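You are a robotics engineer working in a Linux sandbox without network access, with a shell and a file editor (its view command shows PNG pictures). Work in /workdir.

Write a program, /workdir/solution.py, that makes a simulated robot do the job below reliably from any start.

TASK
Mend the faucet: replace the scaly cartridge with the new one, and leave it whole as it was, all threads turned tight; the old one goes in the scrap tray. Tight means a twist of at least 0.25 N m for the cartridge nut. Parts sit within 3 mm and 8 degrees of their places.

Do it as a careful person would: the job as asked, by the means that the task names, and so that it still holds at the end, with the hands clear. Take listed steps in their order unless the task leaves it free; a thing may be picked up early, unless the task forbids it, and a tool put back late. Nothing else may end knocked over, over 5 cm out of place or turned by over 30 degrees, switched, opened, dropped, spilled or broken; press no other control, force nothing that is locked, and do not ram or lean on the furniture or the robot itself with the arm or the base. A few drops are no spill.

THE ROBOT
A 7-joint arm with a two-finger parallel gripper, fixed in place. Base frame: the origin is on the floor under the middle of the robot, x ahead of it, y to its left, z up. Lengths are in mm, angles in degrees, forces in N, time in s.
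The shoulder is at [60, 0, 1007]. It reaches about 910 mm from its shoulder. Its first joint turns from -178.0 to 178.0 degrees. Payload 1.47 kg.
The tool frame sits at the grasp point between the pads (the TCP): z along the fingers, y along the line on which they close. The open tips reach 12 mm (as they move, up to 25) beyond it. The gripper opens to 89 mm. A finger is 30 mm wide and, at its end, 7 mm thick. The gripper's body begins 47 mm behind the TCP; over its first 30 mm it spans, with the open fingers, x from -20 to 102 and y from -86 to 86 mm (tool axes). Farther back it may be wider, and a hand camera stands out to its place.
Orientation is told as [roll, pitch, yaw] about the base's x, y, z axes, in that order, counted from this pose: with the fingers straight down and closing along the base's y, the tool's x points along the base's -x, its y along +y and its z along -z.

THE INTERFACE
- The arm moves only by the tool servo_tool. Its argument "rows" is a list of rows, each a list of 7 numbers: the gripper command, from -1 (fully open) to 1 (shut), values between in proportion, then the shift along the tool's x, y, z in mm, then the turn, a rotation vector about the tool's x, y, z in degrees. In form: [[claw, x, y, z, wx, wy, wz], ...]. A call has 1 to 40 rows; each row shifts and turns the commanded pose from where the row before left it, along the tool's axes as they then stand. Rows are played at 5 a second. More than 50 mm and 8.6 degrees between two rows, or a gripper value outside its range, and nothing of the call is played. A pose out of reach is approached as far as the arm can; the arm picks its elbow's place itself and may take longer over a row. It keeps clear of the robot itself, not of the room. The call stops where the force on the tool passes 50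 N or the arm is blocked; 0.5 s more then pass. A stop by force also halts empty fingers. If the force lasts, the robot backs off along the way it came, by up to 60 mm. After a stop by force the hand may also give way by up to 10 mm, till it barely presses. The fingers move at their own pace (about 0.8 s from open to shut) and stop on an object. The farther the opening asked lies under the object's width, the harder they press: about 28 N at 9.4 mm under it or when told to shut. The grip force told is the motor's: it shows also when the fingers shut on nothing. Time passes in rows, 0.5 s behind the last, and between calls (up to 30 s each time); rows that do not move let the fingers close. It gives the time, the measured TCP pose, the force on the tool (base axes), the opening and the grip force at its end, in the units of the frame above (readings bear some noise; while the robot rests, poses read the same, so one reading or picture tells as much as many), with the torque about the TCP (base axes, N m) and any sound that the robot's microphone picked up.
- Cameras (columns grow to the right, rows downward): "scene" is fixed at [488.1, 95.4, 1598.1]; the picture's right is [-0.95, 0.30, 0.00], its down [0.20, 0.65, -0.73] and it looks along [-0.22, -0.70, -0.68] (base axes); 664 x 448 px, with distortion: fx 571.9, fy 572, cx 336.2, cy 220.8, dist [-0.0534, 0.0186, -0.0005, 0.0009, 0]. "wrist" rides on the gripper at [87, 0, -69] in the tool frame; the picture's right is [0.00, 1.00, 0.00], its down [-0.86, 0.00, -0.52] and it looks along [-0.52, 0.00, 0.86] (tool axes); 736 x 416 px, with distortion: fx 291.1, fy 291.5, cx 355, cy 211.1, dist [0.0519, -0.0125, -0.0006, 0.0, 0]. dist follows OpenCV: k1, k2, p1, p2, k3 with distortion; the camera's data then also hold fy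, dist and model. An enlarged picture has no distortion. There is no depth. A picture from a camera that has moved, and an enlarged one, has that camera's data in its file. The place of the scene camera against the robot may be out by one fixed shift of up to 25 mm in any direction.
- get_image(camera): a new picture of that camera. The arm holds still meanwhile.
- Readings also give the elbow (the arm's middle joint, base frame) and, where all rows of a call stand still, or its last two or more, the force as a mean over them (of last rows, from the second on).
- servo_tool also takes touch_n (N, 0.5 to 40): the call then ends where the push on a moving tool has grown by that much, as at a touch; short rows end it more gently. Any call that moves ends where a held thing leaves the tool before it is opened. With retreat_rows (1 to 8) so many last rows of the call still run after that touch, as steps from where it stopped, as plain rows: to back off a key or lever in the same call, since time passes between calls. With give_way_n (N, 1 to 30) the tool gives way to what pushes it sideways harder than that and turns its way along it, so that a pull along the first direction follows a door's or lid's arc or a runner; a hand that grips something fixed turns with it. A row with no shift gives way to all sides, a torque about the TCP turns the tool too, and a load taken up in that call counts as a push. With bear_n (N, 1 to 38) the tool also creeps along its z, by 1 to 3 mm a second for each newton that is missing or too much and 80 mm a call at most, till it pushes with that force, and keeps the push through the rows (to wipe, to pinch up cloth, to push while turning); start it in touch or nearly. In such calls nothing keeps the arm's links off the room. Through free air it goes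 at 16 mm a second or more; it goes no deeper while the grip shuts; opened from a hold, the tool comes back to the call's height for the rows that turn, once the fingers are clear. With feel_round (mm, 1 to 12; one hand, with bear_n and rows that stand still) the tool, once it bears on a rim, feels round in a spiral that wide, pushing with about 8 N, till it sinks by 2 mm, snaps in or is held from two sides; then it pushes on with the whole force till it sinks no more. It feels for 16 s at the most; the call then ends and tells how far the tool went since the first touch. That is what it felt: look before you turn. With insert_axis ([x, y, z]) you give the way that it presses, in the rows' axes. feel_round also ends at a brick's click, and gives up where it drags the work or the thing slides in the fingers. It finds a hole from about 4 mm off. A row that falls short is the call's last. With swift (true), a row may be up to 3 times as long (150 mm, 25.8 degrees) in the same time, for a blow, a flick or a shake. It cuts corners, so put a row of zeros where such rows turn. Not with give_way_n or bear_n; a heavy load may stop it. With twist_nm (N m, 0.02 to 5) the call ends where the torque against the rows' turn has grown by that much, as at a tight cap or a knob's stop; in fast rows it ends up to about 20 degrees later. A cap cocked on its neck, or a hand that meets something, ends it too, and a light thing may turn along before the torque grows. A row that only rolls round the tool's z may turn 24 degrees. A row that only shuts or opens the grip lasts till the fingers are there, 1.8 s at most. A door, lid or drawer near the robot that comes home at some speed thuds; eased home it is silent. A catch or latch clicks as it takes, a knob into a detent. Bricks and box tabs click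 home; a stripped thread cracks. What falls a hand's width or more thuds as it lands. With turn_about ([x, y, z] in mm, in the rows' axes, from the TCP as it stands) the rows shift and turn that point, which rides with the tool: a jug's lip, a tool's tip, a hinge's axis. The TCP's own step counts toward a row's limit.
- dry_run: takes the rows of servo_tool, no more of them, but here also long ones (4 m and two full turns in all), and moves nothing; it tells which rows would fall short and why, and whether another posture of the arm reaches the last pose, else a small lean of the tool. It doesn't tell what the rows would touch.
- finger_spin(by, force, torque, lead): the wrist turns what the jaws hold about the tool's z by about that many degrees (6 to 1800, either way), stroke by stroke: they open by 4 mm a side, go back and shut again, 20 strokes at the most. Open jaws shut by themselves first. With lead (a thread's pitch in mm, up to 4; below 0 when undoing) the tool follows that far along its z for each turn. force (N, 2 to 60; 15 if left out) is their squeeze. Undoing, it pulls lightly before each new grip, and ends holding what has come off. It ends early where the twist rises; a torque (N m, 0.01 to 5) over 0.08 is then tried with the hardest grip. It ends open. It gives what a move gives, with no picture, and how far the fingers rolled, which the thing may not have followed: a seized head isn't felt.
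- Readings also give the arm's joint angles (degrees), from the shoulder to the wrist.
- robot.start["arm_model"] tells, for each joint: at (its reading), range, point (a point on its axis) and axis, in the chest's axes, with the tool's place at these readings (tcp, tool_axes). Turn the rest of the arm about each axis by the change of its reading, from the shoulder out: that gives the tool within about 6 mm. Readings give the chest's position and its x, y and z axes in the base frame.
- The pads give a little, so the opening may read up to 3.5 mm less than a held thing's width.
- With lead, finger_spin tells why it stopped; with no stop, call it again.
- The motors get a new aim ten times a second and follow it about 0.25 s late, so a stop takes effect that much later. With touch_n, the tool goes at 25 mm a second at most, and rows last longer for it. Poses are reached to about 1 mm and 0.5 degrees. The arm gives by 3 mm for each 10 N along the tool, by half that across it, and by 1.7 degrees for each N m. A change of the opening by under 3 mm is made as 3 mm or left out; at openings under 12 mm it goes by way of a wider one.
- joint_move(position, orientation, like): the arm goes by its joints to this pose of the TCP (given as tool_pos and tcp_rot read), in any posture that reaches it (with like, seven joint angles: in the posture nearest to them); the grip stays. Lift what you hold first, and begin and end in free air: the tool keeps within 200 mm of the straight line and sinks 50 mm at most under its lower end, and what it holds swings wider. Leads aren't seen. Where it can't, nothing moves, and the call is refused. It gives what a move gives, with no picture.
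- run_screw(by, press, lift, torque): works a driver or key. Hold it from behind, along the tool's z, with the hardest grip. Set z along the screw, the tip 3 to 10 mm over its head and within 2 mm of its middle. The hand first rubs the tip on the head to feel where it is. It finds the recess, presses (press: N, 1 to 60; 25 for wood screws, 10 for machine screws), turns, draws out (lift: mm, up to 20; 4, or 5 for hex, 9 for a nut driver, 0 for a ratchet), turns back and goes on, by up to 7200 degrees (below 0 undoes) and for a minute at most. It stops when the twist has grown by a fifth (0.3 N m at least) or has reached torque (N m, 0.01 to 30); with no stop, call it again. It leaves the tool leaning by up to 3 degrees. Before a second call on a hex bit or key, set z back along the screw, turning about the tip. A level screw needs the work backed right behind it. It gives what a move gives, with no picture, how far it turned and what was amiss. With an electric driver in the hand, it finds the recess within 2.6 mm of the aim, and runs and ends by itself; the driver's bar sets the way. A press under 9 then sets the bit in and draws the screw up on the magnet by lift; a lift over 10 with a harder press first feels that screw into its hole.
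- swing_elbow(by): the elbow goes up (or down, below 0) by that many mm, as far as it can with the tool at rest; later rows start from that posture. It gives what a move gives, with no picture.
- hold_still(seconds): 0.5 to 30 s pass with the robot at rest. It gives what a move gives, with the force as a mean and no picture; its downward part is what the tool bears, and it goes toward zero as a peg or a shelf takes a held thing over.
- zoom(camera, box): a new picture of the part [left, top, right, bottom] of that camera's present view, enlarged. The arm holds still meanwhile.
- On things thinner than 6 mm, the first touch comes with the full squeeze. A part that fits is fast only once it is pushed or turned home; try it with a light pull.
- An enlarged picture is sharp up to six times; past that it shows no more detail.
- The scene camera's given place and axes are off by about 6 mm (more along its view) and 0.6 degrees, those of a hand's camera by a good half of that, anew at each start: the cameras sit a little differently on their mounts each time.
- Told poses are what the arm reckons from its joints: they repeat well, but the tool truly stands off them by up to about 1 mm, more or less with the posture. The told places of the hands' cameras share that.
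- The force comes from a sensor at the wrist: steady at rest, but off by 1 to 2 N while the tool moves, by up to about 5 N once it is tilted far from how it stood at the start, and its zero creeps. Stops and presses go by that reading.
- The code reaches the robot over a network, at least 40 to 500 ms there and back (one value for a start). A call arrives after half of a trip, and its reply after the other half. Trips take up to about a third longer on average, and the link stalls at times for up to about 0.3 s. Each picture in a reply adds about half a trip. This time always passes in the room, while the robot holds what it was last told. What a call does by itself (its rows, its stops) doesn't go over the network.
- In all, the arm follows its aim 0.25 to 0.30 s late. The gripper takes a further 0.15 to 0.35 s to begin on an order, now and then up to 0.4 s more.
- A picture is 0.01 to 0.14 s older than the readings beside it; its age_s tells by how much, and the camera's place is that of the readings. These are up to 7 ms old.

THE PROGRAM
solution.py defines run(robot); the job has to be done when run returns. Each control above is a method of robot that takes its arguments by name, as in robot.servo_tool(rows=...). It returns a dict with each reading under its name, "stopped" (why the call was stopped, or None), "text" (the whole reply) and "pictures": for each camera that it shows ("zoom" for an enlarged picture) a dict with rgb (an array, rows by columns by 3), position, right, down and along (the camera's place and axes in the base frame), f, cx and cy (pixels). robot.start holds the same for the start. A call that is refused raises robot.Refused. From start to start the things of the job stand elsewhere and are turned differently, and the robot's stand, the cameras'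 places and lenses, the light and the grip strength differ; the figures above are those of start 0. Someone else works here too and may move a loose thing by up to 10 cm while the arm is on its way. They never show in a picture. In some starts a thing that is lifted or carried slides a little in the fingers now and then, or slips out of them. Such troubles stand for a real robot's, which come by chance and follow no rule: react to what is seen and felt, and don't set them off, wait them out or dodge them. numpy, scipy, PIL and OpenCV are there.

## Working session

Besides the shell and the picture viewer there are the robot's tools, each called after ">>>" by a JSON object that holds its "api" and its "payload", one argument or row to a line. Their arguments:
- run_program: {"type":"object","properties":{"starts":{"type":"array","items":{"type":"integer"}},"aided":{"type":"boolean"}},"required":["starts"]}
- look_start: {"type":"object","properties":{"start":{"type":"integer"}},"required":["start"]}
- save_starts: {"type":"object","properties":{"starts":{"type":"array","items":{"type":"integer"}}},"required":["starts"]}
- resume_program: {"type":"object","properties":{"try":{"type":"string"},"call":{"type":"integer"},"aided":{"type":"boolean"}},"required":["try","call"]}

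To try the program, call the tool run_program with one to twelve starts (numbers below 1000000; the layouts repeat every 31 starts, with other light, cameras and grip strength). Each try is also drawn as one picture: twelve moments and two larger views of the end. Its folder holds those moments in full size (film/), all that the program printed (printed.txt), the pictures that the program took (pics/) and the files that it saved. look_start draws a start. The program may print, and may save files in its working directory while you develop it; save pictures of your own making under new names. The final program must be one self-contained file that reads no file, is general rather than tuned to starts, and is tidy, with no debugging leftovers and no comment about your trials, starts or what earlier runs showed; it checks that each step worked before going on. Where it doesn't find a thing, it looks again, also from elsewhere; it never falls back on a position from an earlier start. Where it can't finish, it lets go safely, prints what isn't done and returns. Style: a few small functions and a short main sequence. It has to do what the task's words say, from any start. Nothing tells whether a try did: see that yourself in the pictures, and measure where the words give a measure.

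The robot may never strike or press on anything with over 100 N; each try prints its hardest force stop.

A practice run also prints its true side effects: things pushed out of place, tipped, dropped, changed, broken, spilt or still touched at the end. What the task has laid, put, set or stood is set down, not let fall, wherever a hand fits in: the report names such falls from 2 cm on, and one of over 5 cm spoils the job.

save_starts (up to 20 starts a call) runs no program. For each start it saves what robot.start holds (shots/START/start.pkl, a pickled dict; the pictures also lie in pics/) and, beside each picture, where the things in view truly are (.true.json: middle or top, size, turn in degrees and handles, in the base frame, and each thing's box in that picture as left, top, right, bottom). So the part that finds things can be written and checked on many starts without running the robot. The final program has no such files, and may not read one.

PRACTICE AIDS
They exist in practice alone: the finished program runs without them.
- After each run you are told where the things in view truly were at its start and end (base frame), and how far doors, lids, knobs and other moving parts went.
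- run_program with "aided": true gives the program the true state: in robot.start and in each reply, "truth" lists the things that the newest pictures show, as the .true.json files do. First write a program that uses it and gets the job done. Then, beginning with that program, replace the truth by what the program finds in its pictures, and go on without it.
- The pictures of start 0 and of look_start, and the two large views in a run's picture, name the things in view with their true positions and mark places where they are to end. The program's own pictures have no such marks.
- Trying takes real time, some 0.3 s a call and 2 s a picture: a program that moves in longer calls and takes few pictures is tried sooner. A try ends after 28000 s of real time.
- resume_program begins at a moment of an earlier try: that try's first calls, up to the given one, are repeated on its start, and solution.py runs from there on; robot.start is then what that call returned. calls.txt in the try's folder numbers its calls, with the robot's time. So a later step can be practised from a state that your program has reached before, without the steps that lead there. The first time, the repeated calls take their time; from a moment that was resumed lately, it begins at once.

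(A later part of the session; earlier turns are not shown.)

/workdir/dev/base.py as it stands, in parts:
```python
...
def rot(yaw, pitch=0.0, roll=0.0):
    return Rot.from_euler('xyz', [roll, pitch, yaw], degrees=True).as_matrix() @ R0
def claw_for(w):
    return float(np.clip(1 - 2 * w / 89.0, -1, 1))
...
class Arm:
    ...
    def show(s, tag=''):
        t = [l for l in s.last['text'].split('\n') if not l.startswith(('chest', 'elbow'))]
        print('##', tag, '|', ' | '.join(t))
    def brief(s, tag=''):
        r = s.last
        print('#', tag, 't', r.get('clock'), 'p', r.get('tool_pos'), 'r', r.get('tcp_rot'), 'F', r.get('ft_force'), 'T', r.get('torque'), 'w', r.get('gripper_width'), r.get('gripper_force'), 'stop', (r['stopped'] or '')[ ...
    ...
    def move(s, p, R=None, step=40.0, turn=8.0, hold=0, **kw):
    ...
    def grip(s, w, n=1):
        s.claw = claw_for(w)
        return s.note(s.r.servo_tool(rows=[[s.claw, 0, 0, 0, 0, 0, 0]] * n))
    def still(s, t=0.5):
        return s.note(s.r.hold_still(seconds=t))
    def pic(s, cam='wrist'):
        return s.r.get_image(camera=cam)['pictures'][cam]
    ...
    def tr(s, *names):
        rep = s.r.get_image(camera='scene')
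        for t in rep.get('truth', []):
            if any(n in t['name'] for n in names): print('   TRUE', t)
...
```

>>> {"api": "resume_program", "payload": {
  "try": "runs/009_start0",
  "call": 150,
  "aided": true
}}

```text
start 0: the program ran to its end; ended at 419 s after 34 calls; force stops 0; side effects: none; picture: runs/010_start0/film.png
truly, at the start (base frame, mm): new cartridge middle [335.0, -475.0, 860.0], turned -81.0 degrees; faucet handle middle [529.0, -440.0, 983.0], turned -135.0 degrees; cover ring middle [506.0, -463.0, 960.0], turned -135.0 degrees; mixer scrap top [344.0, -638.0, 824.0], turned -106.0 degrees
truly, at the end (base frame, mm): new cartridge middle [506.0, -463.0, 950.0], turned -81.0 degrees; faucet handle middle [558.0, -257.0, 834.0], turned -135.0 degrees; cartridge nut middle [506.0, -463.0, 953.0], turned -69.0 degrees; cover ring middle [619.0, -336.0, 828.0], turned -135.0 degrees; scaly cartridge middle [344.0, -638.0, 864.0], turned -142.0 degrees; mixer scrap top [344.0, -638.0, 824.0], turned -106.0 degrees; spare faucet body middle [526.0, -443.0, 886.0], turned -135.0 degrees; lipstick cap middle [686.0, -502.0, 871.0], turned -135.0 degrees; towel tongs middle [542.0, -620.0, 828.0], turned -135.0 degrees; lipstick middle [686.0, -502.0, 853.0], turned -135.0 degrees; sprung arm of the tongs middle [551.0, -649.0, 828.0], turned to 12.0 degrees (shut 0.0, open 12.0); makeup sponge middle [746.0, -463.0, 834.0]; scrap tray middle [344.0, -638.0, 831.0], turned -106.0 degrees; right bench drawer middle [539.0, -536.0, 669.0], slid to 0.0 (shut 0.0, open 400.0); hair dryer middle [621.0, -791.0, 853.0], turned -135.0 degrees; face cream lid middle [820.0, -566.0, 866.0], turned -135.0 degrees
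truly, parts that move: sprung arm of the tongs turns from 0 (shut) to 12 (open) degrees: 12 at the start, 12 to 12 on the way, 12 at the end; straightener arm turns from -9 (shut) to 0 (open) degrees: -9 at the start, -9 to -9 on the way, -9 at the end; right bench drawer slides from 0 (shut) to 400 (open) mm: 0 at the start, 0 to 0 on the way, 0 at the end; hair dryer switch slides from 0 (shut) to 18 (open) mm: 0 at the start, 0 to 0 on the way, 0 at the end
artridge nut', 'centre': [507.0, -463.0, 1008.0], 'size': [38.0, 41.0, 20.0], 'yaw': 165.0, 'tilt': 0, 'foot_top_z': [998.0, 1018.0]}
#  t 310.3 p [505.6, -463.2, 1007.9] r [0.0, 0.2, -165.3] F [-0.1, -0.1, -0.1] T [0.0, -0.02, 0.01] w 35.6 27.6 stop 
   TRUE {'name': 'cartridge nut', 'centre': [507.0, -463.0, 981.0], 'size': [38.0, 41.0, 20.0], 'yaw': 165.0, 'tilt': 0, 'foot_top_z': [971.0, 992.0]}
## touch | clock: 313.9 | tool_pos: [505.6, -463.1, 987.1] | tcp_rot: [0.1, -0.1, -165.3] | ft_force: [-0.2, 0.0, 0.4] | torque: [-0.04, 0.0, 0.0] | gripper_width: 35.6 | gripper_force: 28.5 | joint angles: [-56.9, 37.5, 18.2, 62.6, -11.2, 81.4, -55.3] | joints allow a turn about the tool's z of: [240.0, -130.0] | stopped in row 14: the force on the tool changed by as much as was asked; the commanded pose now lies on the row's line, as far along as the tool got
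   TRUE {'name': 'cartridge nut', 'centre': [507.0, -463.0, 960.0], 'size': [38.0, 41.0, 20.0], 'yaw': 165.0, 'tilt': 0, 'foot_top_z': [950.0, 971.0]}
## spin | clock: 346.0 | tool_pos: [505.2, -463.5, 983.2] | tcp_rot: [-0.2, 0.2, 75.0] | ft_force: [-0.2, -0.1, -0.3] | mean force: [-0.2, -0.02, -0.27] | torque: [0.01, -0.04, 0.0] | gripper_width: 53.7 | gripper_force: 0.1 | joint angles: [-38.7, 36.6, -12.0, 63.9, 7.1, 80.0, 55.4] | fingers rolled: 480.0 | strokes: 4
   TRUE {'name': 'cartridge nut', 'centre': [506.0, -463.0, 956.0], 'size': [38.0, 41.0, 20.0], 'yaw': 45.0, 'tilt': 0, 'foot_top_z': [946.0, 966.0]}
## spin | clock: 388.0 | tool_pos: [505.4, -462.9, 980.7] | tcp_rot: [0.6, 1.1, 134.7] | ft_force: [-0.5, -0.1, -0.2] | mean force: [-0.44, 0.0, 0.42] | torque: [0.0, -0.07, 0.0] | gripper_width: 53.7 | gripper_force: 0.0 | joint angles: [-40.8, 35.0, -7.9, 66.5, 4.1, 77.6, -2.8] | fingers rolled: 480.0 | strokes: 5
   TRUE {'name': 'cartridge nut', 'centre': [506.0, -463.0, 954.0], 'size': [38.0, 41.0, 20.0], 'yaw': -75.0, 'tilt': 0, 'foot_top_z': [944.0, 964.0]}
## spin | clock: 418.7 | tool_pos: [505.1, -463.0, 978.8] | tcp_rot: [-1.1, 0.0, 22.0] | ft_force: [-0.5, -0.1, -0.3] | mean force: [-0.34, -0.13, -0.27] | torque: [0.01, -0.08, 0.0] | gripper_width: 53.7 | gripper_force: 0.1 | joint angles: [-28.7, 37.6, -27.9, 66.2, 16.6, 78.9, 103.6] | fingers rolled: 300.0 | strokes: 4 | stopped: the twist at the wrist rose to the torque asked for
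   TRUE {'name': 'cartridge nut', 'centre': [506.0, -463.0, 953.0], 'size': [38.0, 41.0, 20.0], 'yaw': -69.0, 'tilt': 0, 'foot_top_z': [942.0, 963.0]}
```

```bash
cd /workdir; cat > dev/e8.py <<'E'
def turn_to(a, p, yaw0, yaw1, **kw):
    n = int(abs(yaw1 - yaw0) // 90) + 1; p0 = a.cp.copy()
    for i in range(1, n + 1):
        a.move(p0 + (p - p0) * i / n, rot(yaw0 + (yaw1 - yaw0) * i / n), **kw)
def run(robot):
    a = Arm(robot, claw=claw_for(54))
    F = np.array([506, -463, 0.]); G = np.array([619, -336, 0.]); H = np.array([535, -279.5, 0.])
    s = a.pic('scene')
    a.move(F + Z * 1030, rot(45)); a.grip(70)
    turn_to(a, G + Z * 1030, 45, 135)
    a.move(G + Z * 900); a.move(G + Z * 845.5, step=10, hold=2); a.brief()
    a.grip(0); a.still(); a.brief('grip'); a.tr('ring')
    a.move(G + Z * 1025, step=25)
    turn_to(a, F + Z * 1025, 135, 45); a.tr('ring')
    a.move(F + Z * 1000, step=5, hold=2); a.brief()
    a.move(F + Z * 970, step=2, touch_n=3); a.show('touch'); a.tr('ring')
    for i in range(7):
        a.move(a.cp - Z * 1, step=2, hold=2); a.show('push') if 'heard' in a.last['text'] else a.brief('push')
    a.tr('ring')
    a.move(a.cp + Z * 5, step=2, hold=2); a.show('rel')
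    a.grip(70); a.move(F + Z * 1030); a.tr('ring')
    a.move(H + Z * 1030); a.move(H + Z * 900); a.move(H + Z * 844.5, step=10, hold=2); a.brief()
    a.grip(0); a.still(); a.brief('grip'); a.tr('handle')
    a.move(H + Z * 1030, step=25); a.move(F + Z * 1030, step=25); a.tr('handle')
    a.move(F + Z * 985, step=2, touch_n=3); a.show('touch'); a.tr('handle')
    for i in range(7):
        a.move(a.cp - Z * 1, step=2, hold=2); a.show('push') if 'heard' in a.last['text'] else a.brief('push')
    a.tr('handle')
    a.move(a.cp + Z * 5, step=2, hold=2); a.show('rel')
    a.grip(70); a.move(F + Z * 1040); a.tr('handle', 'ring')
E
cat dev/base.py dev/e8.py > solution.py; tail -5 runs/010_start0/calls.txt
```

```text
180 388.1 s get_image
181 418.7 s finger_spin
182 418.8 s get_image
183 419.0 s zoom
184 419.2 s get_image
```

>>> {"api": "resume_program", "payload": {
  "try": "runs/010_start0",
  "call": 181,
  "aided": true
}}

```text
start 0: the program ran to its end; ended at 487 s after 52 calls; force stops 1, the hardest at 50 N; side effects: none; picture: runs/011_start0/film.png
truly, at the start (base frame, mm): new cartridge middle [335.0, -475.0, 860.0], turned -81.0 degrees; faucet handle middle [529.0, -440.0, 983.0], turned -135.0 degrees; cover ring middle [506.0, -463.0, 960.0], turned -135.0 degrees; mixer scrap top [344.0, -638.0, 824.0], turned -106.0 degrees
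truly, at the end (base frame, mm): faucet handle middle [529.0, -441.0, 984.0], turned -135.0 degrees; cartridge nut middle [506.0, -463.0, 953.0], turned -69.0 degrees; cover ring middle [619.0, -336.0, 828.0], turned -135.0 degrees; scaly cartridge middle [344.0, -638.0, 864.0], turned -142.0 degrees; mixer scrap top [344.0, -638.0, 824.0], turned -106.0 degrees; spare faucet body middle [526.0, -443.0, 886.0], turned -135.0 degrees; lipstick cap middle [686.0, -502.0, 871.0], turned -135.0 degrees; towel tongs middle [542.0, -620.0, 828.0], turned -135.0 degrees; lipstick middle [686.0, -502.0, 853.0], turned -135.0 degrees; sprung arm of the tongs middle [551.0, -649.0, 828.0], turned to 12.0 degrees (shut 0.0, open 12.0); makeup sponge middle [746.0, -463.0, 834.0]; scrap tray middle [344.0, -638.0, 831.0], turned -106.0 degrees; hair dryer middle [621.0, -791.0, 853.0], turned -135.0 degrees; face cream lid middle [820.0, -566.0, 866.0], turned -135.0 degrees; straightener arm middle [759.0, -681.0, 872.0], turned to -9.0 degrees (shut -9.0, open 0.0); right bench drawer middle [539.0, -536.0, 669.0], slid to 0.0 (shut 0.0, open 400.0)
truly, parts that move: sprung arm of the tongs turns from 0 (shut) to 12 (open) degrees: 12 at the start, 12 to 12 on the way, 12 at the end; right bench drawer slides from 0 (shut) to 400 (open) mm: 0 at the start, 0 to 0 on the way, 0 at the end; straightener arm turns from -9 (shut) to 0 (open) degrees: -9 at the start, -9 to -9 on the way, -9 at the end
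0.0, 849.0]}
   TRUE {'name': 'faucet handle', 'centre': [528.0, -441.0, 1018.0], 'size': [109.0, 44.0, 29.0], 'yaw': -135.0, 'tilt': 0, 'foot_top_z': [1004.0, 1033.0]}
## touch | clock: 472.6 | tool_pos: [506.3, -462.8, 994.9] | tcp_rot: [0.0, -0.6, 45.1] | ft_force: [-0.3, 0.1, 0.6] | torque: [0.02, -0.02, 0.0] | gripper_width: 43.6 | gripper_force: 27.4 | joint angles: [-31.4, 38.9, -25.7, 60.5, 16.5, 83.8, 81.1] | joints allow a turn about the tool's z of: [100.0, -270.0] | stops so far: 1, the hardest at 50 N | stopped in row 20: the force on the tool changed by as much as was asked; the commanded pose now lies on the row's line, as far along as the tool got
   TRUE {'name': 'faucet handle', 'centre': [529.0, -441.0, 984.0], 'size': [109.0, 44.0, 29.0], 'yaw': -135.0, 'tilt': 0, 'foot_top_z': [970.0, 999.0]}
# push t 474.1 p [506.3, -462.8, 994.9] r [-0.1, -0.6, 45.1] F [0.0, -0.4, 2.2] T [0.02, -0.04, 0.0] w 43.6 28.0 stop 
# push t 475.3 p [506.3, -462.8, 994.9] r [-0.1, -0.6, 45.1] F [-0.3, -0.1, 3.8] T [0.02, -0.05, 0.0] w 43.6 27.9 stop 
# push t 476.5 p [506.4, -462.8, 994.8] r [-0.1, -0.6, 45.1] F [-0.4, 0.2, 5.0] T [0.02, -0.04, 0.0] w 43.6 28.2 stop 
# push t 477.8 p [506.4, -462.9, 994.8] r [-0.2, -0.6, 45.1] F [-0.7, 0.5, 6.1] T [0.03, -0.04, 0.0] w 43.6 28.4 stop 
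# push t 479.0 p [506.4, -462.9, 994.8] r [-0.2, -0.6, 45.1] F [-1.1, 0.9, 7.3] T [0.04, -0.04, 0.0] w 43.6 28.0 stop 
# push t 480.3 p [506.5, -462.8, 994.8] r [-0.3, -0.6, 45.1] F [-1.4, 1.2, 8.5] T [0.06, -0.02, -0.01] w 43.6 27.8 stop 
# push t 481.5 p [506.5, -462.8, 994.8] r [-0.3, -0.6, 45.1] F [-1.8, 1.7, 9.8] T [0.06, -0.03, 0.0] w 43.6 28.2 stop 
   TRUE {'name': 'faucet handle', 'centre': [529.0, -441.0, 984.0], 'size': [109.0, 44.0, 29.0], 'yaw': -135.0, 'tilt': 0, 'foot_top_z': [970.0, 999.0]}
## rel | clock: 483.3 | tool_pos: [506.6, -462.9, 994.8] | tcp_rot: [-0.1, -0.6, 45.1] | ft_force: [-0.4, 0.0, 3.9] | mean force: [-0.36, 0.01, 3.84] | torque: [0.01, -0.05, 0.0] | gripper_width: 43.6 | gripper_force: 27.3 | joint angles: [-31.4, 38.9, -25.7, 60.6, 16.5, 83.7, 81.1] | joints allow a turn about the tool's z of: [100.0, -270.0] | stops so far: 1, the hardest at 50 N
   TRUE {'name': 'faucet handle', 'centre': [529.0, -441.0, 984.0], 'size': [109.0, 44.0, 29.0], 'yaw': -135.0, 'tilt': 1, 'foot_top_z': [969.0, 999.0]}
   TRUE {'name': 'cover ring', 'centre': [619.0, -336.0, 828.0], 'size': [49.0, 49.0, 16.0], 'yaw': -135.0, 'tilt': 0, 'foot_top_z': [820.0, 836.0]}
```

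```bash
cd /workdir/runs/011_start0; cut -c1-330 printed.txt | head -24; tail -52 calls.txt | head -14| tr '\n' ';'
```

```text
#  t 428.4 p [627.5, -334.4, 878.2] r [2.6, 1.8, 134.7] F [-0.2, -0.4, 0.5] T [0.03, -0.04, 0.0] w 70.0 0.1 stop stopped in row 7: the force on the tool passed its limit at 
# grip t 430.9 p [627.5, -333.1, 876.8] r [2.2, 1.6, 134.7] F [-0.5, 0.0, 0.1] T [-0.01, -0.08, 0.0] w 0.0 23.3 stop 
   TRUE {'name': 'cover ring', 'centre': [619.0, -336.0, 828.0], 'size': [49.0, 49.0, 16.0], 'yaw': -135.0, 'tilt': 0, 'foot_top_z': [820.0, 836.0]}
   TRUE {'name': 'cover ring', 'centre': [619.0, -336.0, 828.0], 'size': [49.0, 49.0, 16.0], 'yaw': -135.0, 'tilt': 0, 'foot_top_z': [820.0, 836.0]}
#  t 439.1 p [504.8, -463.8, 1013.6] r [-0.5, -0.4, 45.1] F [-5.8, 3.9, 19.3] T [0.14, 0.08, 0.01] w 0.0 22.2 stop 
## touch | clock: 440.2 | tool_pos: [505.5, -463.4, 1013.4] | tcp_rot: [-0.3, -0.6, 45.1] | ft_force: [0.1, -1.1, 1.7] | torque: [0.03, -0.05, 0.01] | gripper_width: 0.0 | gripper_force: 23.0 | joint angles: [-32.8, 39.0, -24.5, 57.0, 15.8, 86.6, 81.6] | joints allow a turn about the tool's z of: [100.0, -270.0] | stops so far: 
   TRUE {'name': 'cover ring', 'centre': [619.0, -336.0, 828.0], 'size': [49.0, 49.0, 16.0], 'yaw': -135.0, 'tilt': 0, 'foot_top_z': [820.0, 836.0]}
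# push t 441.7 p [505.4, -463.3, 1013.4] r [-0.2, -0.5, 45.1] F [0.2, -0.9, 2.8] T [0.01, -0.07, 0.0] w 0.0 22.6 stop 
# push t 442.9 p [505.4, -463.3, 1013.4] r [-0.3, -0.5, 45.1] F [-0.2, -0.3, 4.1] T [0.03, -0.03, 0.0] w 0.0 22.6 stop 
# push t 444.2 p [505.4, -463.3, 1013.4] r [-0.3, -0.5, 45.1] F [-0.4, 0.0, 5.3] T [0.04, -0.01, 0.0] w 0.0 21.9 stop 
# push t 445.4 p [505.4, -463.2, 1013.4] r [-0.4, -0.5, 45.1] F [-0.8, 0.4, 6.5] T [0.05, -0.01, -0.01] w 0.0 22.2 stop 
# push t 446.6 p [505.4, -463.2, 1013.4] r [-0.4, -0.5, 45.1] F [-1.1, 0.6, 7.6] T [0.07, 0.0, 0.0] w 0.0 21.3 stop 
# push t 447.9 p [505.4, -463.2, 1013.4] r [-0.5, -0.5, 45.1] F [-1.4, 1.0, 8.8] T [0.07, 0.0, -0.01] w 0.0 21.5 stop 
# push t 449.1 p [505.3, -463.2, 1013.4] r [-0.5, -0.5, 45.1] F [-1.7, 1.3, 9.9] T [0.07, 0.02, -0.01] w 0.0 22.3 stop 
   TRUE {'name': 'cover ring', 'centre': [619.0, -336.0, 828.0], 'size': [49.0, 49.0, 16.0], 'yaw': -135.0, 'tilt': 0, 'foot_top_z': [820.0, 836.0]}
## rel | clock: 450.9 | tool_pos: [505.4, -463.3, 1013.4] | tcp_rot: [-0.3, -0.5, 45.1] | ft_force: [-0.4, 0.0, 5.3] | mean force: [-0.44, -0.01, 5.32] | torque: [0.03, -0.02, 0.0] | gripper_width: 0.0 | gripper_force: 21.6 | joint angles: [-32.8, 38.9, -24.6, 57.2, 15.7, 86.4, 81.6] | joints allow a turn about the tool's z of: 
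   TRUE {'name': 'cover ring', 'centre': [619.0, -336.0, 828.0], 'size': [49.0, 49.0, 16.0], 'yaw': -135.0, 'tilt': 0, 'foot_top_z': [820.0, 836.0]}
#  t 459.9 p [534.8, -278.5, 845.0] r [0.0, -0.5, 45.1] F [-0.2, -0.2, 0.1] T [0.02, -0.03, 0.0] w 70.0 0.1 stop 
# grip t 463.0 p [534.8, -278.5, 845.3] r [0.0, -0.5, 45.1] F [-0.3, -0.3, 0.1] T [0.03, -0.04, 0.0] w 43.6 28.1 stop 
   TRUE {'name': 'faucet handle', 'centre': [557.0, -257.0, 834.0], 'size': [109.0, 44.0, 29.0], 'yaw': -135.0, 'tilt': 0, 'foot_top_z': [820.0, 849.0]}
   TRUE {'name': 'faucet handle', 'centre': [528.0, -441.0, 1018.0], 'size': [109.0, 44.0, 29.0], 'yaw': -135.0, 'tilt': 0, 'foot_top_z': [1004.0, 1033.0]}
## touch | clock: 472.6 | tool_pos: [506.3, -462.8, 994.9] | tcp_rot: [0.0, -0.6, 45.1] | ft_force: [-0.3, 0.1, 0.6] | torque: [0.02, -0.02, 0.0] | gripper_width: 43.6 | gripper_force: 27.4 | joint angles: [-31.4, 38.9, -25.7, 60.5, 16.5, 83.8, 81.1] | joints allow a turn about the tool's z of: [100.0, -270.0] | stops so far: 1,
   TRUE {'name': 'faucet handle', 'centre': [529.0, -441.0, 984.0], 'size': [109.0, 44.0, 29.0], 'yaw': -135.0, 'tilt': 0, 'foot_top_z': [970.0, 999.0]}
# push t 474.1 p [506.3, -462.8, 994.9] r [-0.1, -0.6, 45.1] F [0.0, -0.4, 2.2] T [0.02, -0.04, 0.0] w 43.6 28.0 stop 
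182 418.8 s get_image;183 420.2 s servo_tool;184 421.4 s servo_tool;185 423.2 s servo_tool;186 425.1 s servo_tool;187 426.5 s servo_tool;188 428.4 s servo_tool;189 429.8 s servo_tool;190 430.9 s hold_still;191 431.1 s get_image;192 433.1 s servo_tool;193 435.0 s servo_tool;194 436.9 s servo_tool;195 437.0 s get_image;
```

View /workdir/runs/011_start0/film.png

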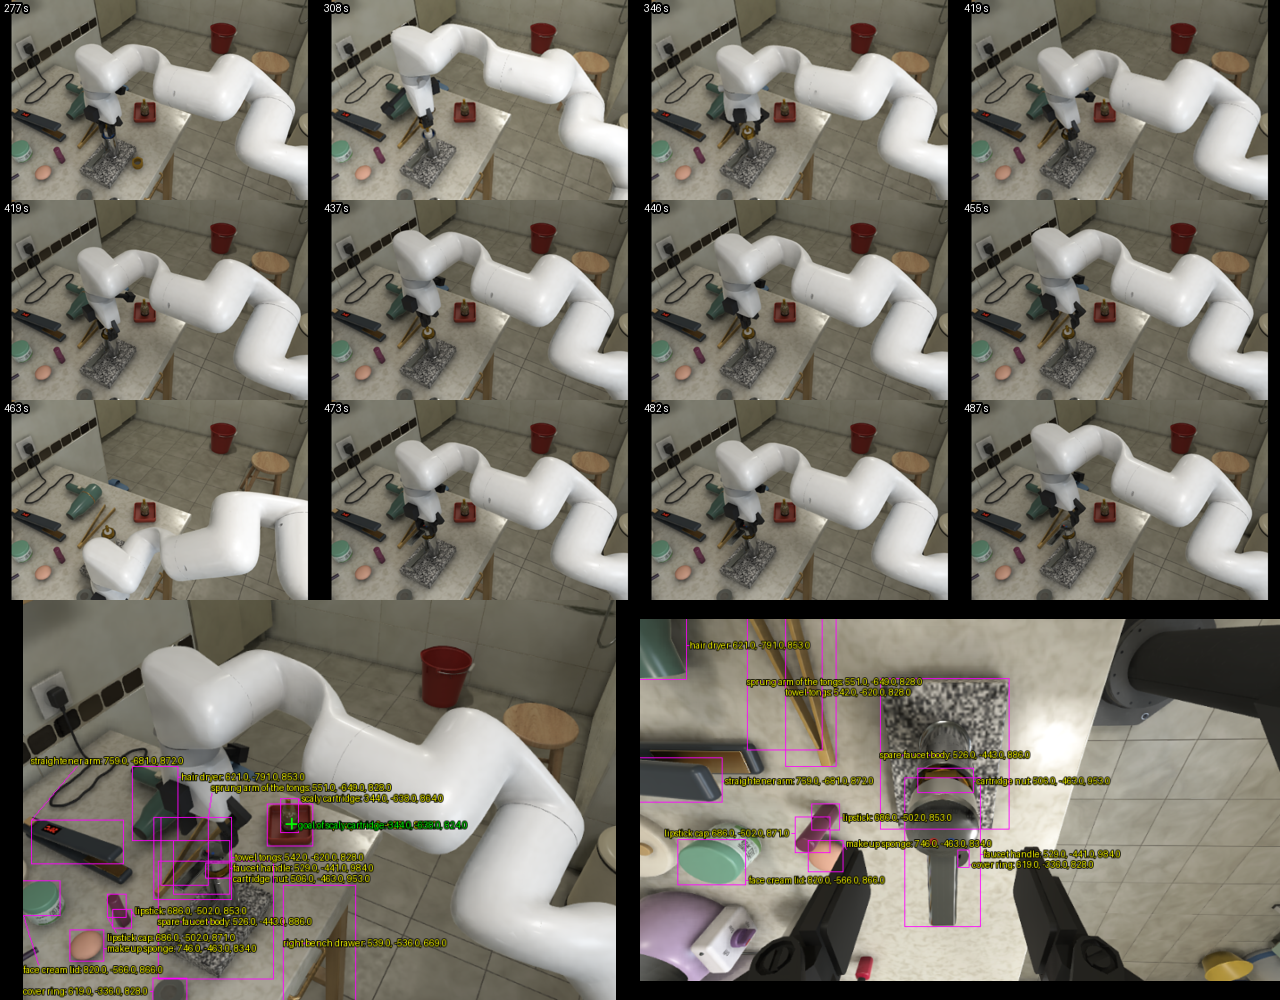

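```bash
cd /workdir; cat > dev/e8.py <<'E'
def turn_to(a, p, yaw0, yaw1, **kw):
    n = int(abs(yaw1 - yaw0) // 90) + 1; p0 = a.cp.copy()
    for i in range(1, n + 1):
        a.move(p0 + (p - p0) * i / n, rot(yaw0 + (yaw1 - yaw0) * i / n), **kw)
def run(robot):
    a = Arm(robot, claw=claw_for(54))
    F = np.array([506, -463, 0.]); G = np.array([619, -336, 0.]); H = np.array([535, -279.5, 0.])
    s = a.pic('scene')
    a.move(F + Z * 1030, rot(45)); a.grip(70)
    turn_to(a, G + Z * 1030, 45, 225)
    a.move(G + Z * 920); a.move(G + Z * 845.5, step=5, touch_n=5); a.brief()
    a.grip(0); a.still(); a.brief('grip'); a.tr('ring')
    a.move(G + Z * 1025, step=25)
    turn_to(a, F + Z * 1025, 225, 225); a.tr('ring')
    a.move(F + Z * 1000, step=5, hold=2); a.brief()
    a.move(F + Z * 970, step=2, touch_n=3); a.show('touch'); a.tr('ring')
    for i in range(7):
        a.move(a.cp - Z * 1.5, step=2, hold=2); a.show('push') if 'heard' in a.last['text'] else a.brief('push')
    a.tr('ring')
    a.move(a.cp + Z * 10.5, step=2, hold=2); a.show('rel')
    a.grip(70); a.move(F + Z * 1000); a.tr('ring')
    a.move(F + Z * 977.5, step=10); a.grip(0)
    for i in range(8):
        a.move(a.cp + Z * .7, step=2, hold=2); a.show('pull') if 'heard' in a.last['text'] else a.brief('pull')
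    a.tr('ring')
E
cat dev/base.py dev/e8.py > solution.py
```

```text
(no output)
```

>>> {"api": "resume_program", "payload": {
  "try": "runs/010_start0",
  "call": 181,
  "aided": true
}}

```text
start 0: the program ran to its end; ended at 474 s after 40 calls; force stops 0; side effects: mixer dome is still touched; picture: runs/012_start0/film.png
truly, at the start (base frame, mm): new cartridge middle [335.0, -475.0, 860.0], turned -81.0 degrees; faucet handle middle [529.0, -440.0, 983.0], turned -135.0 degrees; cover ring middle [506.0, -463.0, 960.0], turned -135.0 degrees; mixer scrap top [344.0, -638.0, 824.0], turned -106.0 degrees
truly, at the end (base frame, mm): new cartridge middle [506.0, -463.0, 950.0], turned -81.0 degrees; faucet handle middle [558.0, -257.0, 834.0], turned -135.0 degrees; cartridge nut middle [506.0, -463.0, 953.0], turned -69.0 degrees; cover ring middle [506.0, -463.0, 967.0], turned -130.0 degrees; scaly cartridge middle [344.0, -638.0, 864.0], turned -142.0 degrees; mixer scrap top [344.0, -638.0, 824.0], turned -106.0 degrees; spare faucet body middle [526.0, -443.0, 886.0], turned -135.0 degrees; lipstick cap middle [686.0, -502.0, 871.0], turned -135.0 degrees; towel tongs middle [542.0, -620.0, 828.0], turned -135.0 degrees; lipstick middle [686.0, -502.0, 853.0], turned -135.0 degrees; sprung arm of the tongs middle [551.0, -649.0, 828.0], turned to 12.0 degrees (shut 0.0, open 12.0); makeup sponge middle [746.0, -463.0, 834.0]; scrap tray middle [344.0, -638.0, 831.0], turned -106.0 degrees; right bench drawer middle [539.0, -536.0, 669.0], slid to 0.0 (shut 0.0, open 400.0); hair dryer middle [621.0, -791.0, 853.0], turned -135.0 degrees; face cream lid middle [820.0, -566.0, 866.0], turned -135.0 degrees
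truly, parts that move: sprung arm of the tongs turns from 0 (shut) to 12 (open) degrees: 12 at the start, 12 to 12 on the way, 12 at the end; right bench drawer slides from 0 (shut) to 400 (open) mm: 0 at the start, 0 to 0 on the way, 0 at the end; straightener arm turns from -9 (shut) to 0 (open) degrees: -9 at the start, -9 to -9 on the way, -9 at the end
48.8 27.1 stop 
# push t 449.1 p [506.2, -462.8, 976.4] r [0.0, -0.1, -135.2] F [-0.7, 0.3, 5.0] T [0.04, 0.02, 0.0] w 48.8 27.4 stop 
# push t 450.4 p [506.2, -462.9, 976.4] r [0.0, -0.1, -135.2] F [-1.2, 0.6, 6.3] T [0.07, 0.01, 0.0] w 48.8 26.7 stop 
# push t 451.6 p [506.2, -463.0, 976.4] r [0.1, -0.1, -135.2] F [-1.9, 1.3, 8.7] T [0.09, 0.04, 0.0] w 48.8 26.9 stop 
# push t 452.8 p [506.2, -463.1, 976.3] r [0.2, -0.1, -135.2] F [-2.4, 1.8, 9.8] T [0.1, 0.05, 0.0] w 48.8 27.5 stop 
# push t 454.1 p [506.2, -463.1, 976.3] r [0.2, -0.1, -135.2] F [-3.1, 2.6, 12.3] T [0.11, 0.07, 0.0] w 48.8 27.3 stop 
# push t 455.3 p [506.2, -463.2, 976.3] r [0.3, -0.1, -135.2] F [-3.5, 3.0, 13.5] T [0.12, 0.08, -0.01] w 48.8 27.4 stop 
   TRUE {'name': 'cover ring', 'centre': [506.0, -464.0, 961.0], 'size': [49.0, 49.0, 16.0], 'yaw': -130.0, 'tilt': 0, 'foot_top_z': [953.0, 969.0]}
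## rel | clock: 457.7 | tool_pos: [506.0, -463.0, 976.5] | tcp_rot: [-0.1, 0.0, -135.2] | ft_force: [-0.3, 0.0, 0.8] | mean force: [-0.22, -0.16, 1.29] | torque: [0.0, -0.02, 0.0] | gripper_width: 48.8 | gripper_force: 27.4 | joint angles: [-48.0, 36.6, 3.2, 64.1, -2.0, 79.4, -89.9] | joints allow a turn about the tool's z of: [280.0, -90.0]
   TRUE {'name': 'cover ring', 'centre': [506.0, -463.0, 961.0], 'size': [49.0, 49.0, 16.0], 'yaw': -130.0, 'tilt': 0, 'foot_top_z': [953.0, 969.0]}
# pull t 464.6 p [506.1, -462.9, 978.4] r [-0.1, -0.1, -135.2] F [-0.3, 0.0, 0.0] T [0.0, -0.05, 0.0] w 48.8 27.6 stop 
# pull t 465.9 p [506.1, -462.9, 978.3] r [-0.1, 0.0, -135.2] F [-0.3, 0.0, 0.0] T [0.0, -0.05, 0.0] w 48.8 27.6 stop 
# pull t 467.1 p [506.2, -463.1, 979.5] r [-0.1, 0.0, -135.2] F [-0.3, 0.0, -0.2] T [-0.01, -0.04, -0.01] w 48.8 27.5 stop 
# pull t 468.3 p [506.1, -463.1, 980.2] r [-0.1, 0.0, -135.2] F [-0.2, -0.2, -0.3] T [0.01, -0.02, 0.0] w 48.8 27.7 stop 
# pull t 469.6 p [506.1, -463.1, 981.3] r [-0.1, -0.1, -135.2] F [-0.4, 0.0, -0.5] T [-0.01, -0.05, 0.0] w 48.8 27.6 stop 
# pull t 470.8 p [506.1, -463.0, 981.2] r [-0.1, 0.0, -135.2] F [-0.4, 0.0, -0.3] T [-0.01, -0.06, -0.01] w 48.8 27.6 stop 
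# pull t 472.1 p [506.0, -463.4, 982.2] r [-0.1, 0.0, -135.2] F [-0.4, 0.0, -0.3] T [-0.01, -0.05, 0.0] w 48.8 27.6 stop 
# pull t 473.3 p [506.1, -463.3, 983.1] r [-0.1, 0.0, -135.2] F [-0.4, -0.1, -0.2] T [0.01, -0.07, 0.0] w 48.8 27.5 stop 
   TRUE {'name': 'cover ring', 'centre': [506.0, -463.0, 967.0], 'size': [49.0, 49.0, 16.0], 'yaw': -130.0, 'tilt': 0, 'foot_top_z': [959.0, 975.0]}
```

```bash
cd /workdir/runs/012_start0; sed 's/| joint angles[^|]*|//; s/joints allow[^|]*|//' printed.txt | cut -c1-300 | head -16
```

```text
#  t 433.6 p [619.0, -335.9, 843.9] r [-0.2, -0.1, -135.2] F [-0.4, -0.3, -0.1] T [0.03, -0.06, 0.0] w 69.5 0.0 stop 
# grip t 436.7 p [619.0, -336.0, 844.1] r [-0.1, -0.1, -135.2] F [-0.4, -0.1, -0.2] T [0.02, -0.07, 0.0] w 48.8 27.8 stop 
   TRUE {'name': 'cover ring', 'centre': [619.0, -336.0, 828.0], 'size': [49.0, 49.0, 16.0], 'yaw': -135.0, 'tilt': 0, 'foot_top_z': [820.0, 836.0]}
   TRUE {'name': 'cover ring', 'centre': [506.0, -463.0, 1008.0], 'size': [49.0, 49.0, 16.0], 'yaw': -130.0, 'tilt': 0, 'foot_top_z': [1000.0, 1016.0]}
#  t 443.0 p [506.9, -462.9, 999.2] r [-0.1, 0.0, -135.2] F [-0.3, -0.2, 0.0] T [0.02, -0.06, 0.0] w 48.8 27.1 stop 
## touch | clock: 446.4 | tool_pos: [506.2, -462.7, 976.5] | tcp_rot: [-0.1, 0.0, -135.2] | ft_force: [-0.3, -0.1, 0.7] | torque: [0.02, -0.01, 0.0] | gripper_width: 48.8 | gripper_force: 26.7   stopped in row 14: the force on the tool changed by as much as was asked; the commanded pose now lies on 
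   TRUE {'name': 'cover ring', 'centre': [506.0, -463.0, 961.0], 'size': [49.0, 49.0, 16.0], 'yaw': -130.0, 'tilt': 0, 'foot_top_z': [953.0, 969.0]}
# push t 447.9 p [506.1, -462.8, 976.5] r [-0.1, -0.1, -135.2] F [-0.1, -0.4, 2.4] T [0.01, -0.02, 0.0] w 48.8 27.1 stop 
# push t 449.1 p [506.2, -462.8, 976.4] r [0.0, -0.1, -135.2] F [-0.7, 0.3, 5.0] T [0.04, 0.02, 0.0] w 48.8 27.4 stop 
# push t 450.4 p [506.2, -462.9, 976.4] r [0.0, -0.1, -135.2] F [-1.2, 0.6, 6.3] T [0.07, 0.01, 0.0] w 48.8 26.7 stop 
# push t 451.6 p [506.2, -463.0, 976.4] r [0.1, -0.1, -135.2] F [-1.9, 1.3, 8.7] T [0.09, 0.04, 0.0] w 48.8 26.9 stop 
# push t 452.8 p [506.2, -463.1, 976.3] r [0.2, -0.1, -135.2] F [-2.4, 1.8, 9.8] T [0.1, 0.05, 0.0] w 48.8 27.5 stop 
# push t 454.1 p [506.2, -463.1, 976.3] r [0.2, -0.1, -135.2] F [-3.1, 2.6, 12.3] T [0.11, 0.07, 0.0] w 48.8 27.3 stop 
# push t 455.3 p [506.2, -463.2, 976.3] r [0.3, -0.1, -135.2] F [-3.5, 3.0, 13.5] T [0.12, 0.08, -0.01] w 48.8 27.4 stop 
   TRUE {'name': 'cover ring', 'centre': [506.0, -464.0, 961.0], 'size': [49.0, 49.0, 16.0], 'yaw': -130.0, 'tilt': 0, 'foot_top_z': [953.0, 969.0]}
## rel | clock: 457.7 | tool_pos: [506.0, -463.0, 976.5] | tcp_rot: [-0.1, 0.0, -135.2] | ft_force: [-0.3, 0.0, 0.8] | mean force: [-0.22, -0.16, 1.29] | torque: [0.0, -0.02, 0.0] | gripper_width: 48.8 | gripper_force: 27.4  joints allow a turn about the tool's z of: [280.0, -90.0]
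```

```bash
cd /workdir; cat > dev/e9.py <<'E'
def heard(a):
    return [l for l in a.last['text'].split('\n') if 'heard' in l]
def run(robot):
    a = Arm(robot, claw=1.0)
    F = np.array([506, -463, 0.])
    s = a.pic('scene')
    R = rot(45); a.cp = F + Z * 977; a.cR = R
    a.brief('start'); print(a.last.keys())
    a.move(a.cp - Z * 3, hold=2); a.brief('down')
    a.move(a.cp + Z * 3, hold=2); a.brief('back')
    for i in range(5):
        a.move(a.cp + Z * 0.5, hold=2); a.brief(f'pull {heard(a)}')
    a.move(F + Z * 990, hold=2); a.brief(f'{heard(a)}')
    a.move(F + Z * 970, step=2, touch_n=3); a.brief(f'touch {heard(a)}'); a.tr('ring')
    for i in range(9):
        a.move(a.cp - Z * 2.5, step=2, hold=2); a.brief(f'push {heard(a)}')
    a.tr('ring')
    a.move(a.cp + Z * 22, step=2, hold=2); a.brief(f'rel {heard(a)}')
    for i in range(8):
        a.move(a.cp + Z * .7, step=2, hold=2); a.brief(f'pull {heard(a)}')
    a.tr('ring')
E
cat dev/base.py dev/e9.py > solution.py
```

```text
(no output)
```

>>> {"api": "resume_program", "payload": {
  "try": "runs/006_start0",
  "call": 36,
  "aided": true
}}

```text
start 0: the program ran to its end; ended at 78 s after 31 calls; force stops 0; side effects: mixer dome is still touched; picture: runs/013_start0/film.png
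truly, at the start (base frame, mm): new cartridge middle [335.0, -475.0, 860.0], turned -81.0 degrees; faucet handle middle [529.0, -440.0, 983.0], turned -135.0 degrees; cover ring middle [506.0, -463.0, 960.0], turned -135.0 degrees; mixer scrap top [344.0, -638.0, 824.0], turned -106.0 degrees
truly, at the end (base frame, mm): new cartridge middle [335.0, -475.0, 860.0], turned -81.0 degrees; faucet handle middle [558.0, -257.0, 834.0], turned -135.0 degrees; cartridge nut middle [506.0, -463.0, 953.0], turned -135.0 degrees; cover ring middle [506.0, -463.0, 973.0], turned -135.0 degrees; scaly cartridge middle [506.0, -463.0, 950.0], turned -135.0 degrees; mixer scrap top [344.0, -638.0, 824.0], turned -106.0 degrees; spare faucet body middle [526.0, -443.0, 886.0], turned -135.0 degrees; lipstick cap middle [686.0, -502.0, 871.0], turned -135.0 degrees; towel tongs middle [542.0, -620.0, 828.0], turned -135.0 degrees; lipstick middle [686.0, -502.0, 853.0], turned -135.0 degrees; sprung arm of the tongs middle [551.0, -649.0, 828.0], turned to 12.0 degrees (shut 0.0, open 12.0); makeup sponge middle [746.0, -463.0, 834.0]; scrap tray middle [344.0, -638.0, 831.0], turned -106.0 degrees; right bench drawer middle [539.0, -536.0, 669.0], slid to 0.0 (shut 0.0, open 400.0); hair dryer middle [621.0, -791.0, 853.0], turned -135.0 degrees; face cream lid middle [820.0, -566.0, 866.0], turned -135.0 degrees
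truly, parts that move: sprung arm of the tongs turns from 0 (shut) to 12 (open) degrees: 12 at the start, 12 to 12 on the way, 12 at the end; right bench drawer slides from 0 (shut) to 400 (open) mm: 0 at the start, 0 to 0 on the way, 0 at the end
969.0]}
# push [] t 53.1 p [506.3, -462.8, 978.8] r [0.0, 0.1, 45.1] F [0.0, 0.1, 2.7] T [0.06, 0.08, 0.0] w 48.8 27.5 stop 
# push [] t 54.6 p [506.3, -462.8, 978.7] r [-0.1, 0.1, 45.1] F [-0.8, 0.9, 6.3] T [0.09, 0.13, 0.0] w 48.8 27.3 stop 
# push [] t 56.0 p [506.4, -462.8, 978.7] r [-0.2, 0.1, 45.1] F [-1.6, 1.7, 8.7] T [0.1, 0.15, 0.0] w 48.8 27.6 stop 
# push [] t 57.5 p [506.4, -462.9, 978.6] r [-0.3, 0.1, 45.1] F [-2.4, 2.5, 11.1] T [0.12, 0.17, 0.0] w 48.8 27.5 stop 
# push [] t 58.9 p [506.5, -462.9, 978.5] r [-0.4, 0.1, 45.1] F [-3.8, 3.8, 14.6] T [0.16, 0.19, -0.01] w 48.8 27.9 stop 
# push [] t 60.3 p [506.4, -463.1, 978.4] r [-0.5, 0.1, 45.1] F [-4.8, 4.7, 16.7] T [0.16, 0.19, 0.0] w 48.8 27.3 stop 
# push [] t 61.8 p [506.5, -463.2, 975.6] r [-0.5, 0.1, 45.1] F [-4.9, 4.9, 17.0] T [0.13, 0.17, 0.0] w 48.8 27.1 stop 
# push ['heard: snap'] t 63.2 p [505.9, -462.8, 973.4] r [-0.3, 0.1, 45.1] F [-6.8, 6.3, 17.4] T [0.19, 0.16, 0.0] w 48.8 27.8 stop 
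# push [] t 64.7 p [505.8, -462.6, 971.5] r [-0.4, 0.1, 45.1] F [-5.0, 4.6, 17.5] T [0.16, 0.15, 0.0] w 48.8 27.1 stop 
   TRUE {'name': 'cover ring', 'centre': [506.0, -463.0, 960.0], 'size': [49.0, 49.0, 16.0], 'yaw': -135.0, 'tilt': 0, 'foot_top_z': [952.0, 968.0]}
# rel [] t 68.1 p [505.9, -462.7, 971.6] r [0.1, 0.1, 45.1] F [0.2, -0.6, -17.0] T [-0.13, -0.14, 0.0] w 48.8 27.4 stop 
# pull [] t 69.3 p [505.9, -462.7, 971.7] r [0.1, 0.1, 45.2] F [0.1, -0.9, -17.0] T [-0.12, -0.12, -0.01] w 48.8 26.8 stop 
# pull [] t 70.6 p [505.9, -462.7, 971.7] r [0.2, 0.1, 45.1] F [-0.1, -1.0, -18.3] T [-0.11, -0.11, -0.01] w 48.8 26.8 stop 
# pull [] t 71.8 p [506.0, -462.5, 971.9] r [0.2, 0.2, 45.1] F [0.7, -1.2, -19.5] T [-0.19, -0.13, -0.03] w 48.8 26.9 stop 
# pull ['heard: pop'] t 73.1 p [506.4, -462.8, 982.0] r [0.0, 0.1, 45.1] F [-0.3, 0.0, -0.4] T [0.0, -0.04, 0.0] w 48.8 27.4 stop 
# pull [] t 74.3 p [506.6, -462.8, 982.8] r [0.1, 0.1, 45.1] F [-0.3, -0.1, -0.5] T [0.02, -0.05, 0.0] w 48.8 27.2 stop 
# pull [] t 75.5 p [506.5, -462.9, 983.8] r [0.1, 0.1, 45.1] F [0.1, -0.4, -0.3] T [0.05, 0.02, 0.0] w 48.8 27.6 stop 
# pull [] t 76.8 p [506.5, -462.9, 983.8] r [0.1, 0.1, 45.1] F [0.1, -0.3, -0.4] T [0.05, 0.02, 0.0] w 48.8 27.5 stop 
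# pull [] t 78.0 p [506.6, -462.9, 984.6] r [0.1, 0.1, 45.1] F [-0.3, -0.3, -0.3] T [0.04, -0.04, 0.0] w 48.8 27.3 stop 
   TRUE {'name': 'cover ring', 'centre': [506.0, -463.0, 973.0], 'size': [49.0, 49.0, 16.0], 'yaw': -135.0, 'tilt': 0, 'foot_top_z': [965.0, 981.0]}
```

```bash
cd /workdir/runs/013_start0; cut -c1-200 printed.txt | head -16
```

```text
# start t 39.0 p [506.1, -462.6, 977.9] r [0.1, 0.1, 45.1] F [0.1, -0.6, 0.0] T [0.08, 0.02, 0.0] w 48.8 27.5 stop 
dict_keys(['stopped', 'text', 'clock', 'tool_pos', 'tcp_rot', 'ft_force', 'mean force', 'torque', 'gripper_width', 'gripper_force', 'joint angles', 'elbow', 'chest position', 'chest axes', 'truth', 'p
# down t 40.4 p [506.1, -462.6, 977.9] r [0.1, 0.1, 45.1] F [-3.0, 1.8, 4.3] T [0.15, 0.07, 0.01] w 48.8 27.8 stop 
# back t 41.7 p [506.1, -462.6, 977.9] r [0.1, 0.1, 45.1] F [0.1, -0.6, 0.3] T [0.1, 0.02, 0.0] w 48.8 27.3 stop 
# pull [] t 42.9 p [506.1, -462.6, 977.9] r [0.1, 0.1, 45.1] F [0.1, -0.7, 0.1] T [0.1, 0.03, 0.0] w 48.8 27.8 stop 
# pull ['heard: pop'] t 44.2 p [506.4, -462.7, 978.9] r [0.1, 0.1, 45.1] F [0.0, -0.1, 0.1] T [0.03, -0.01, 0.0] w 48.8 27.4 stop 
# pull [] t 45.4 p [506.3, -462.7, 978.9] r [0.1, 0.1, 45.1] F [0.0, -0.3, 0.1] T [0.04, 0.0, 0.0] w 48.8 28.5 stop 
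# pull [] t 46.6 p [506.3, -462.9, 979.9] r [0.1, 0.1, 45.1] F [-0.2, -0.3, 0.0] T [0.05, -0.03, 0.0] w 48.8 27.9 stop 
# pull [] t 47.9 p [506.3, -462.9, 979.9] r [0.1, 0.1, 45.1] F [-0.1, -0.3, -0.1] T [0.05, -0.02, 0.0] w 48.8 27.8 stop 
# [] t 49.1 p [506.3, -463.0, 990.5] r [0.1, 0.1, 45.1] F [0.3, -0.3, -0.3] T [0.04, 0.04, 0.0] w 48.8 27.5 stop 
# touch [] t 51.5 p [506.2, -462.8, 978.8] r [0.1, 0.1, 45.1] F [0.1, -0.1, 0.3] T [0.04, 0.05, 0.0] w 48.8 27.5 stop stopped in row 9: the force on the tool changed by as much a
   TRUE {'name': 'cover ring', 'centre': [506.0, -463.0, 961.0], 'size': [49.0, 49.0, 16.0], 'yaw': -135.0, 'tilt': 0, 'foot_top_z': [953.0, 969.0]}
# push [] t 53.1 p [506.3, -462.8, 978.8] r [0.0, 0.1, 45.1] F [0.0, 0.1, 2.7] T [0.06, 0.08, 0.0] w 48.8 27.5 stop 
# push [] t 54.6 p [506.3, -462.8, 978.7] r [-0.1, 0.1, 45.1] F [-0.8, 0.9, 6.3] T [0.09, 0.13, 0.0] w 48.8 27.3 stop 
# push [] t 56.0 p [506.4, -462.8, 978.7] r [-0.2, 0.1, 45.1] F [-1.6, 1.7, 8.7] T [0.1, 0.15, 0.0] w 48.8 27.6 stop 
# push [] t 57.5 p [506.4, -462.9, 978.6] r [-0.3, 0.1, 45.1] F [-2.4, 2.5, 11.1] T [0.12, 0.17, 0.0] w 48.8 27.5 stop 
```

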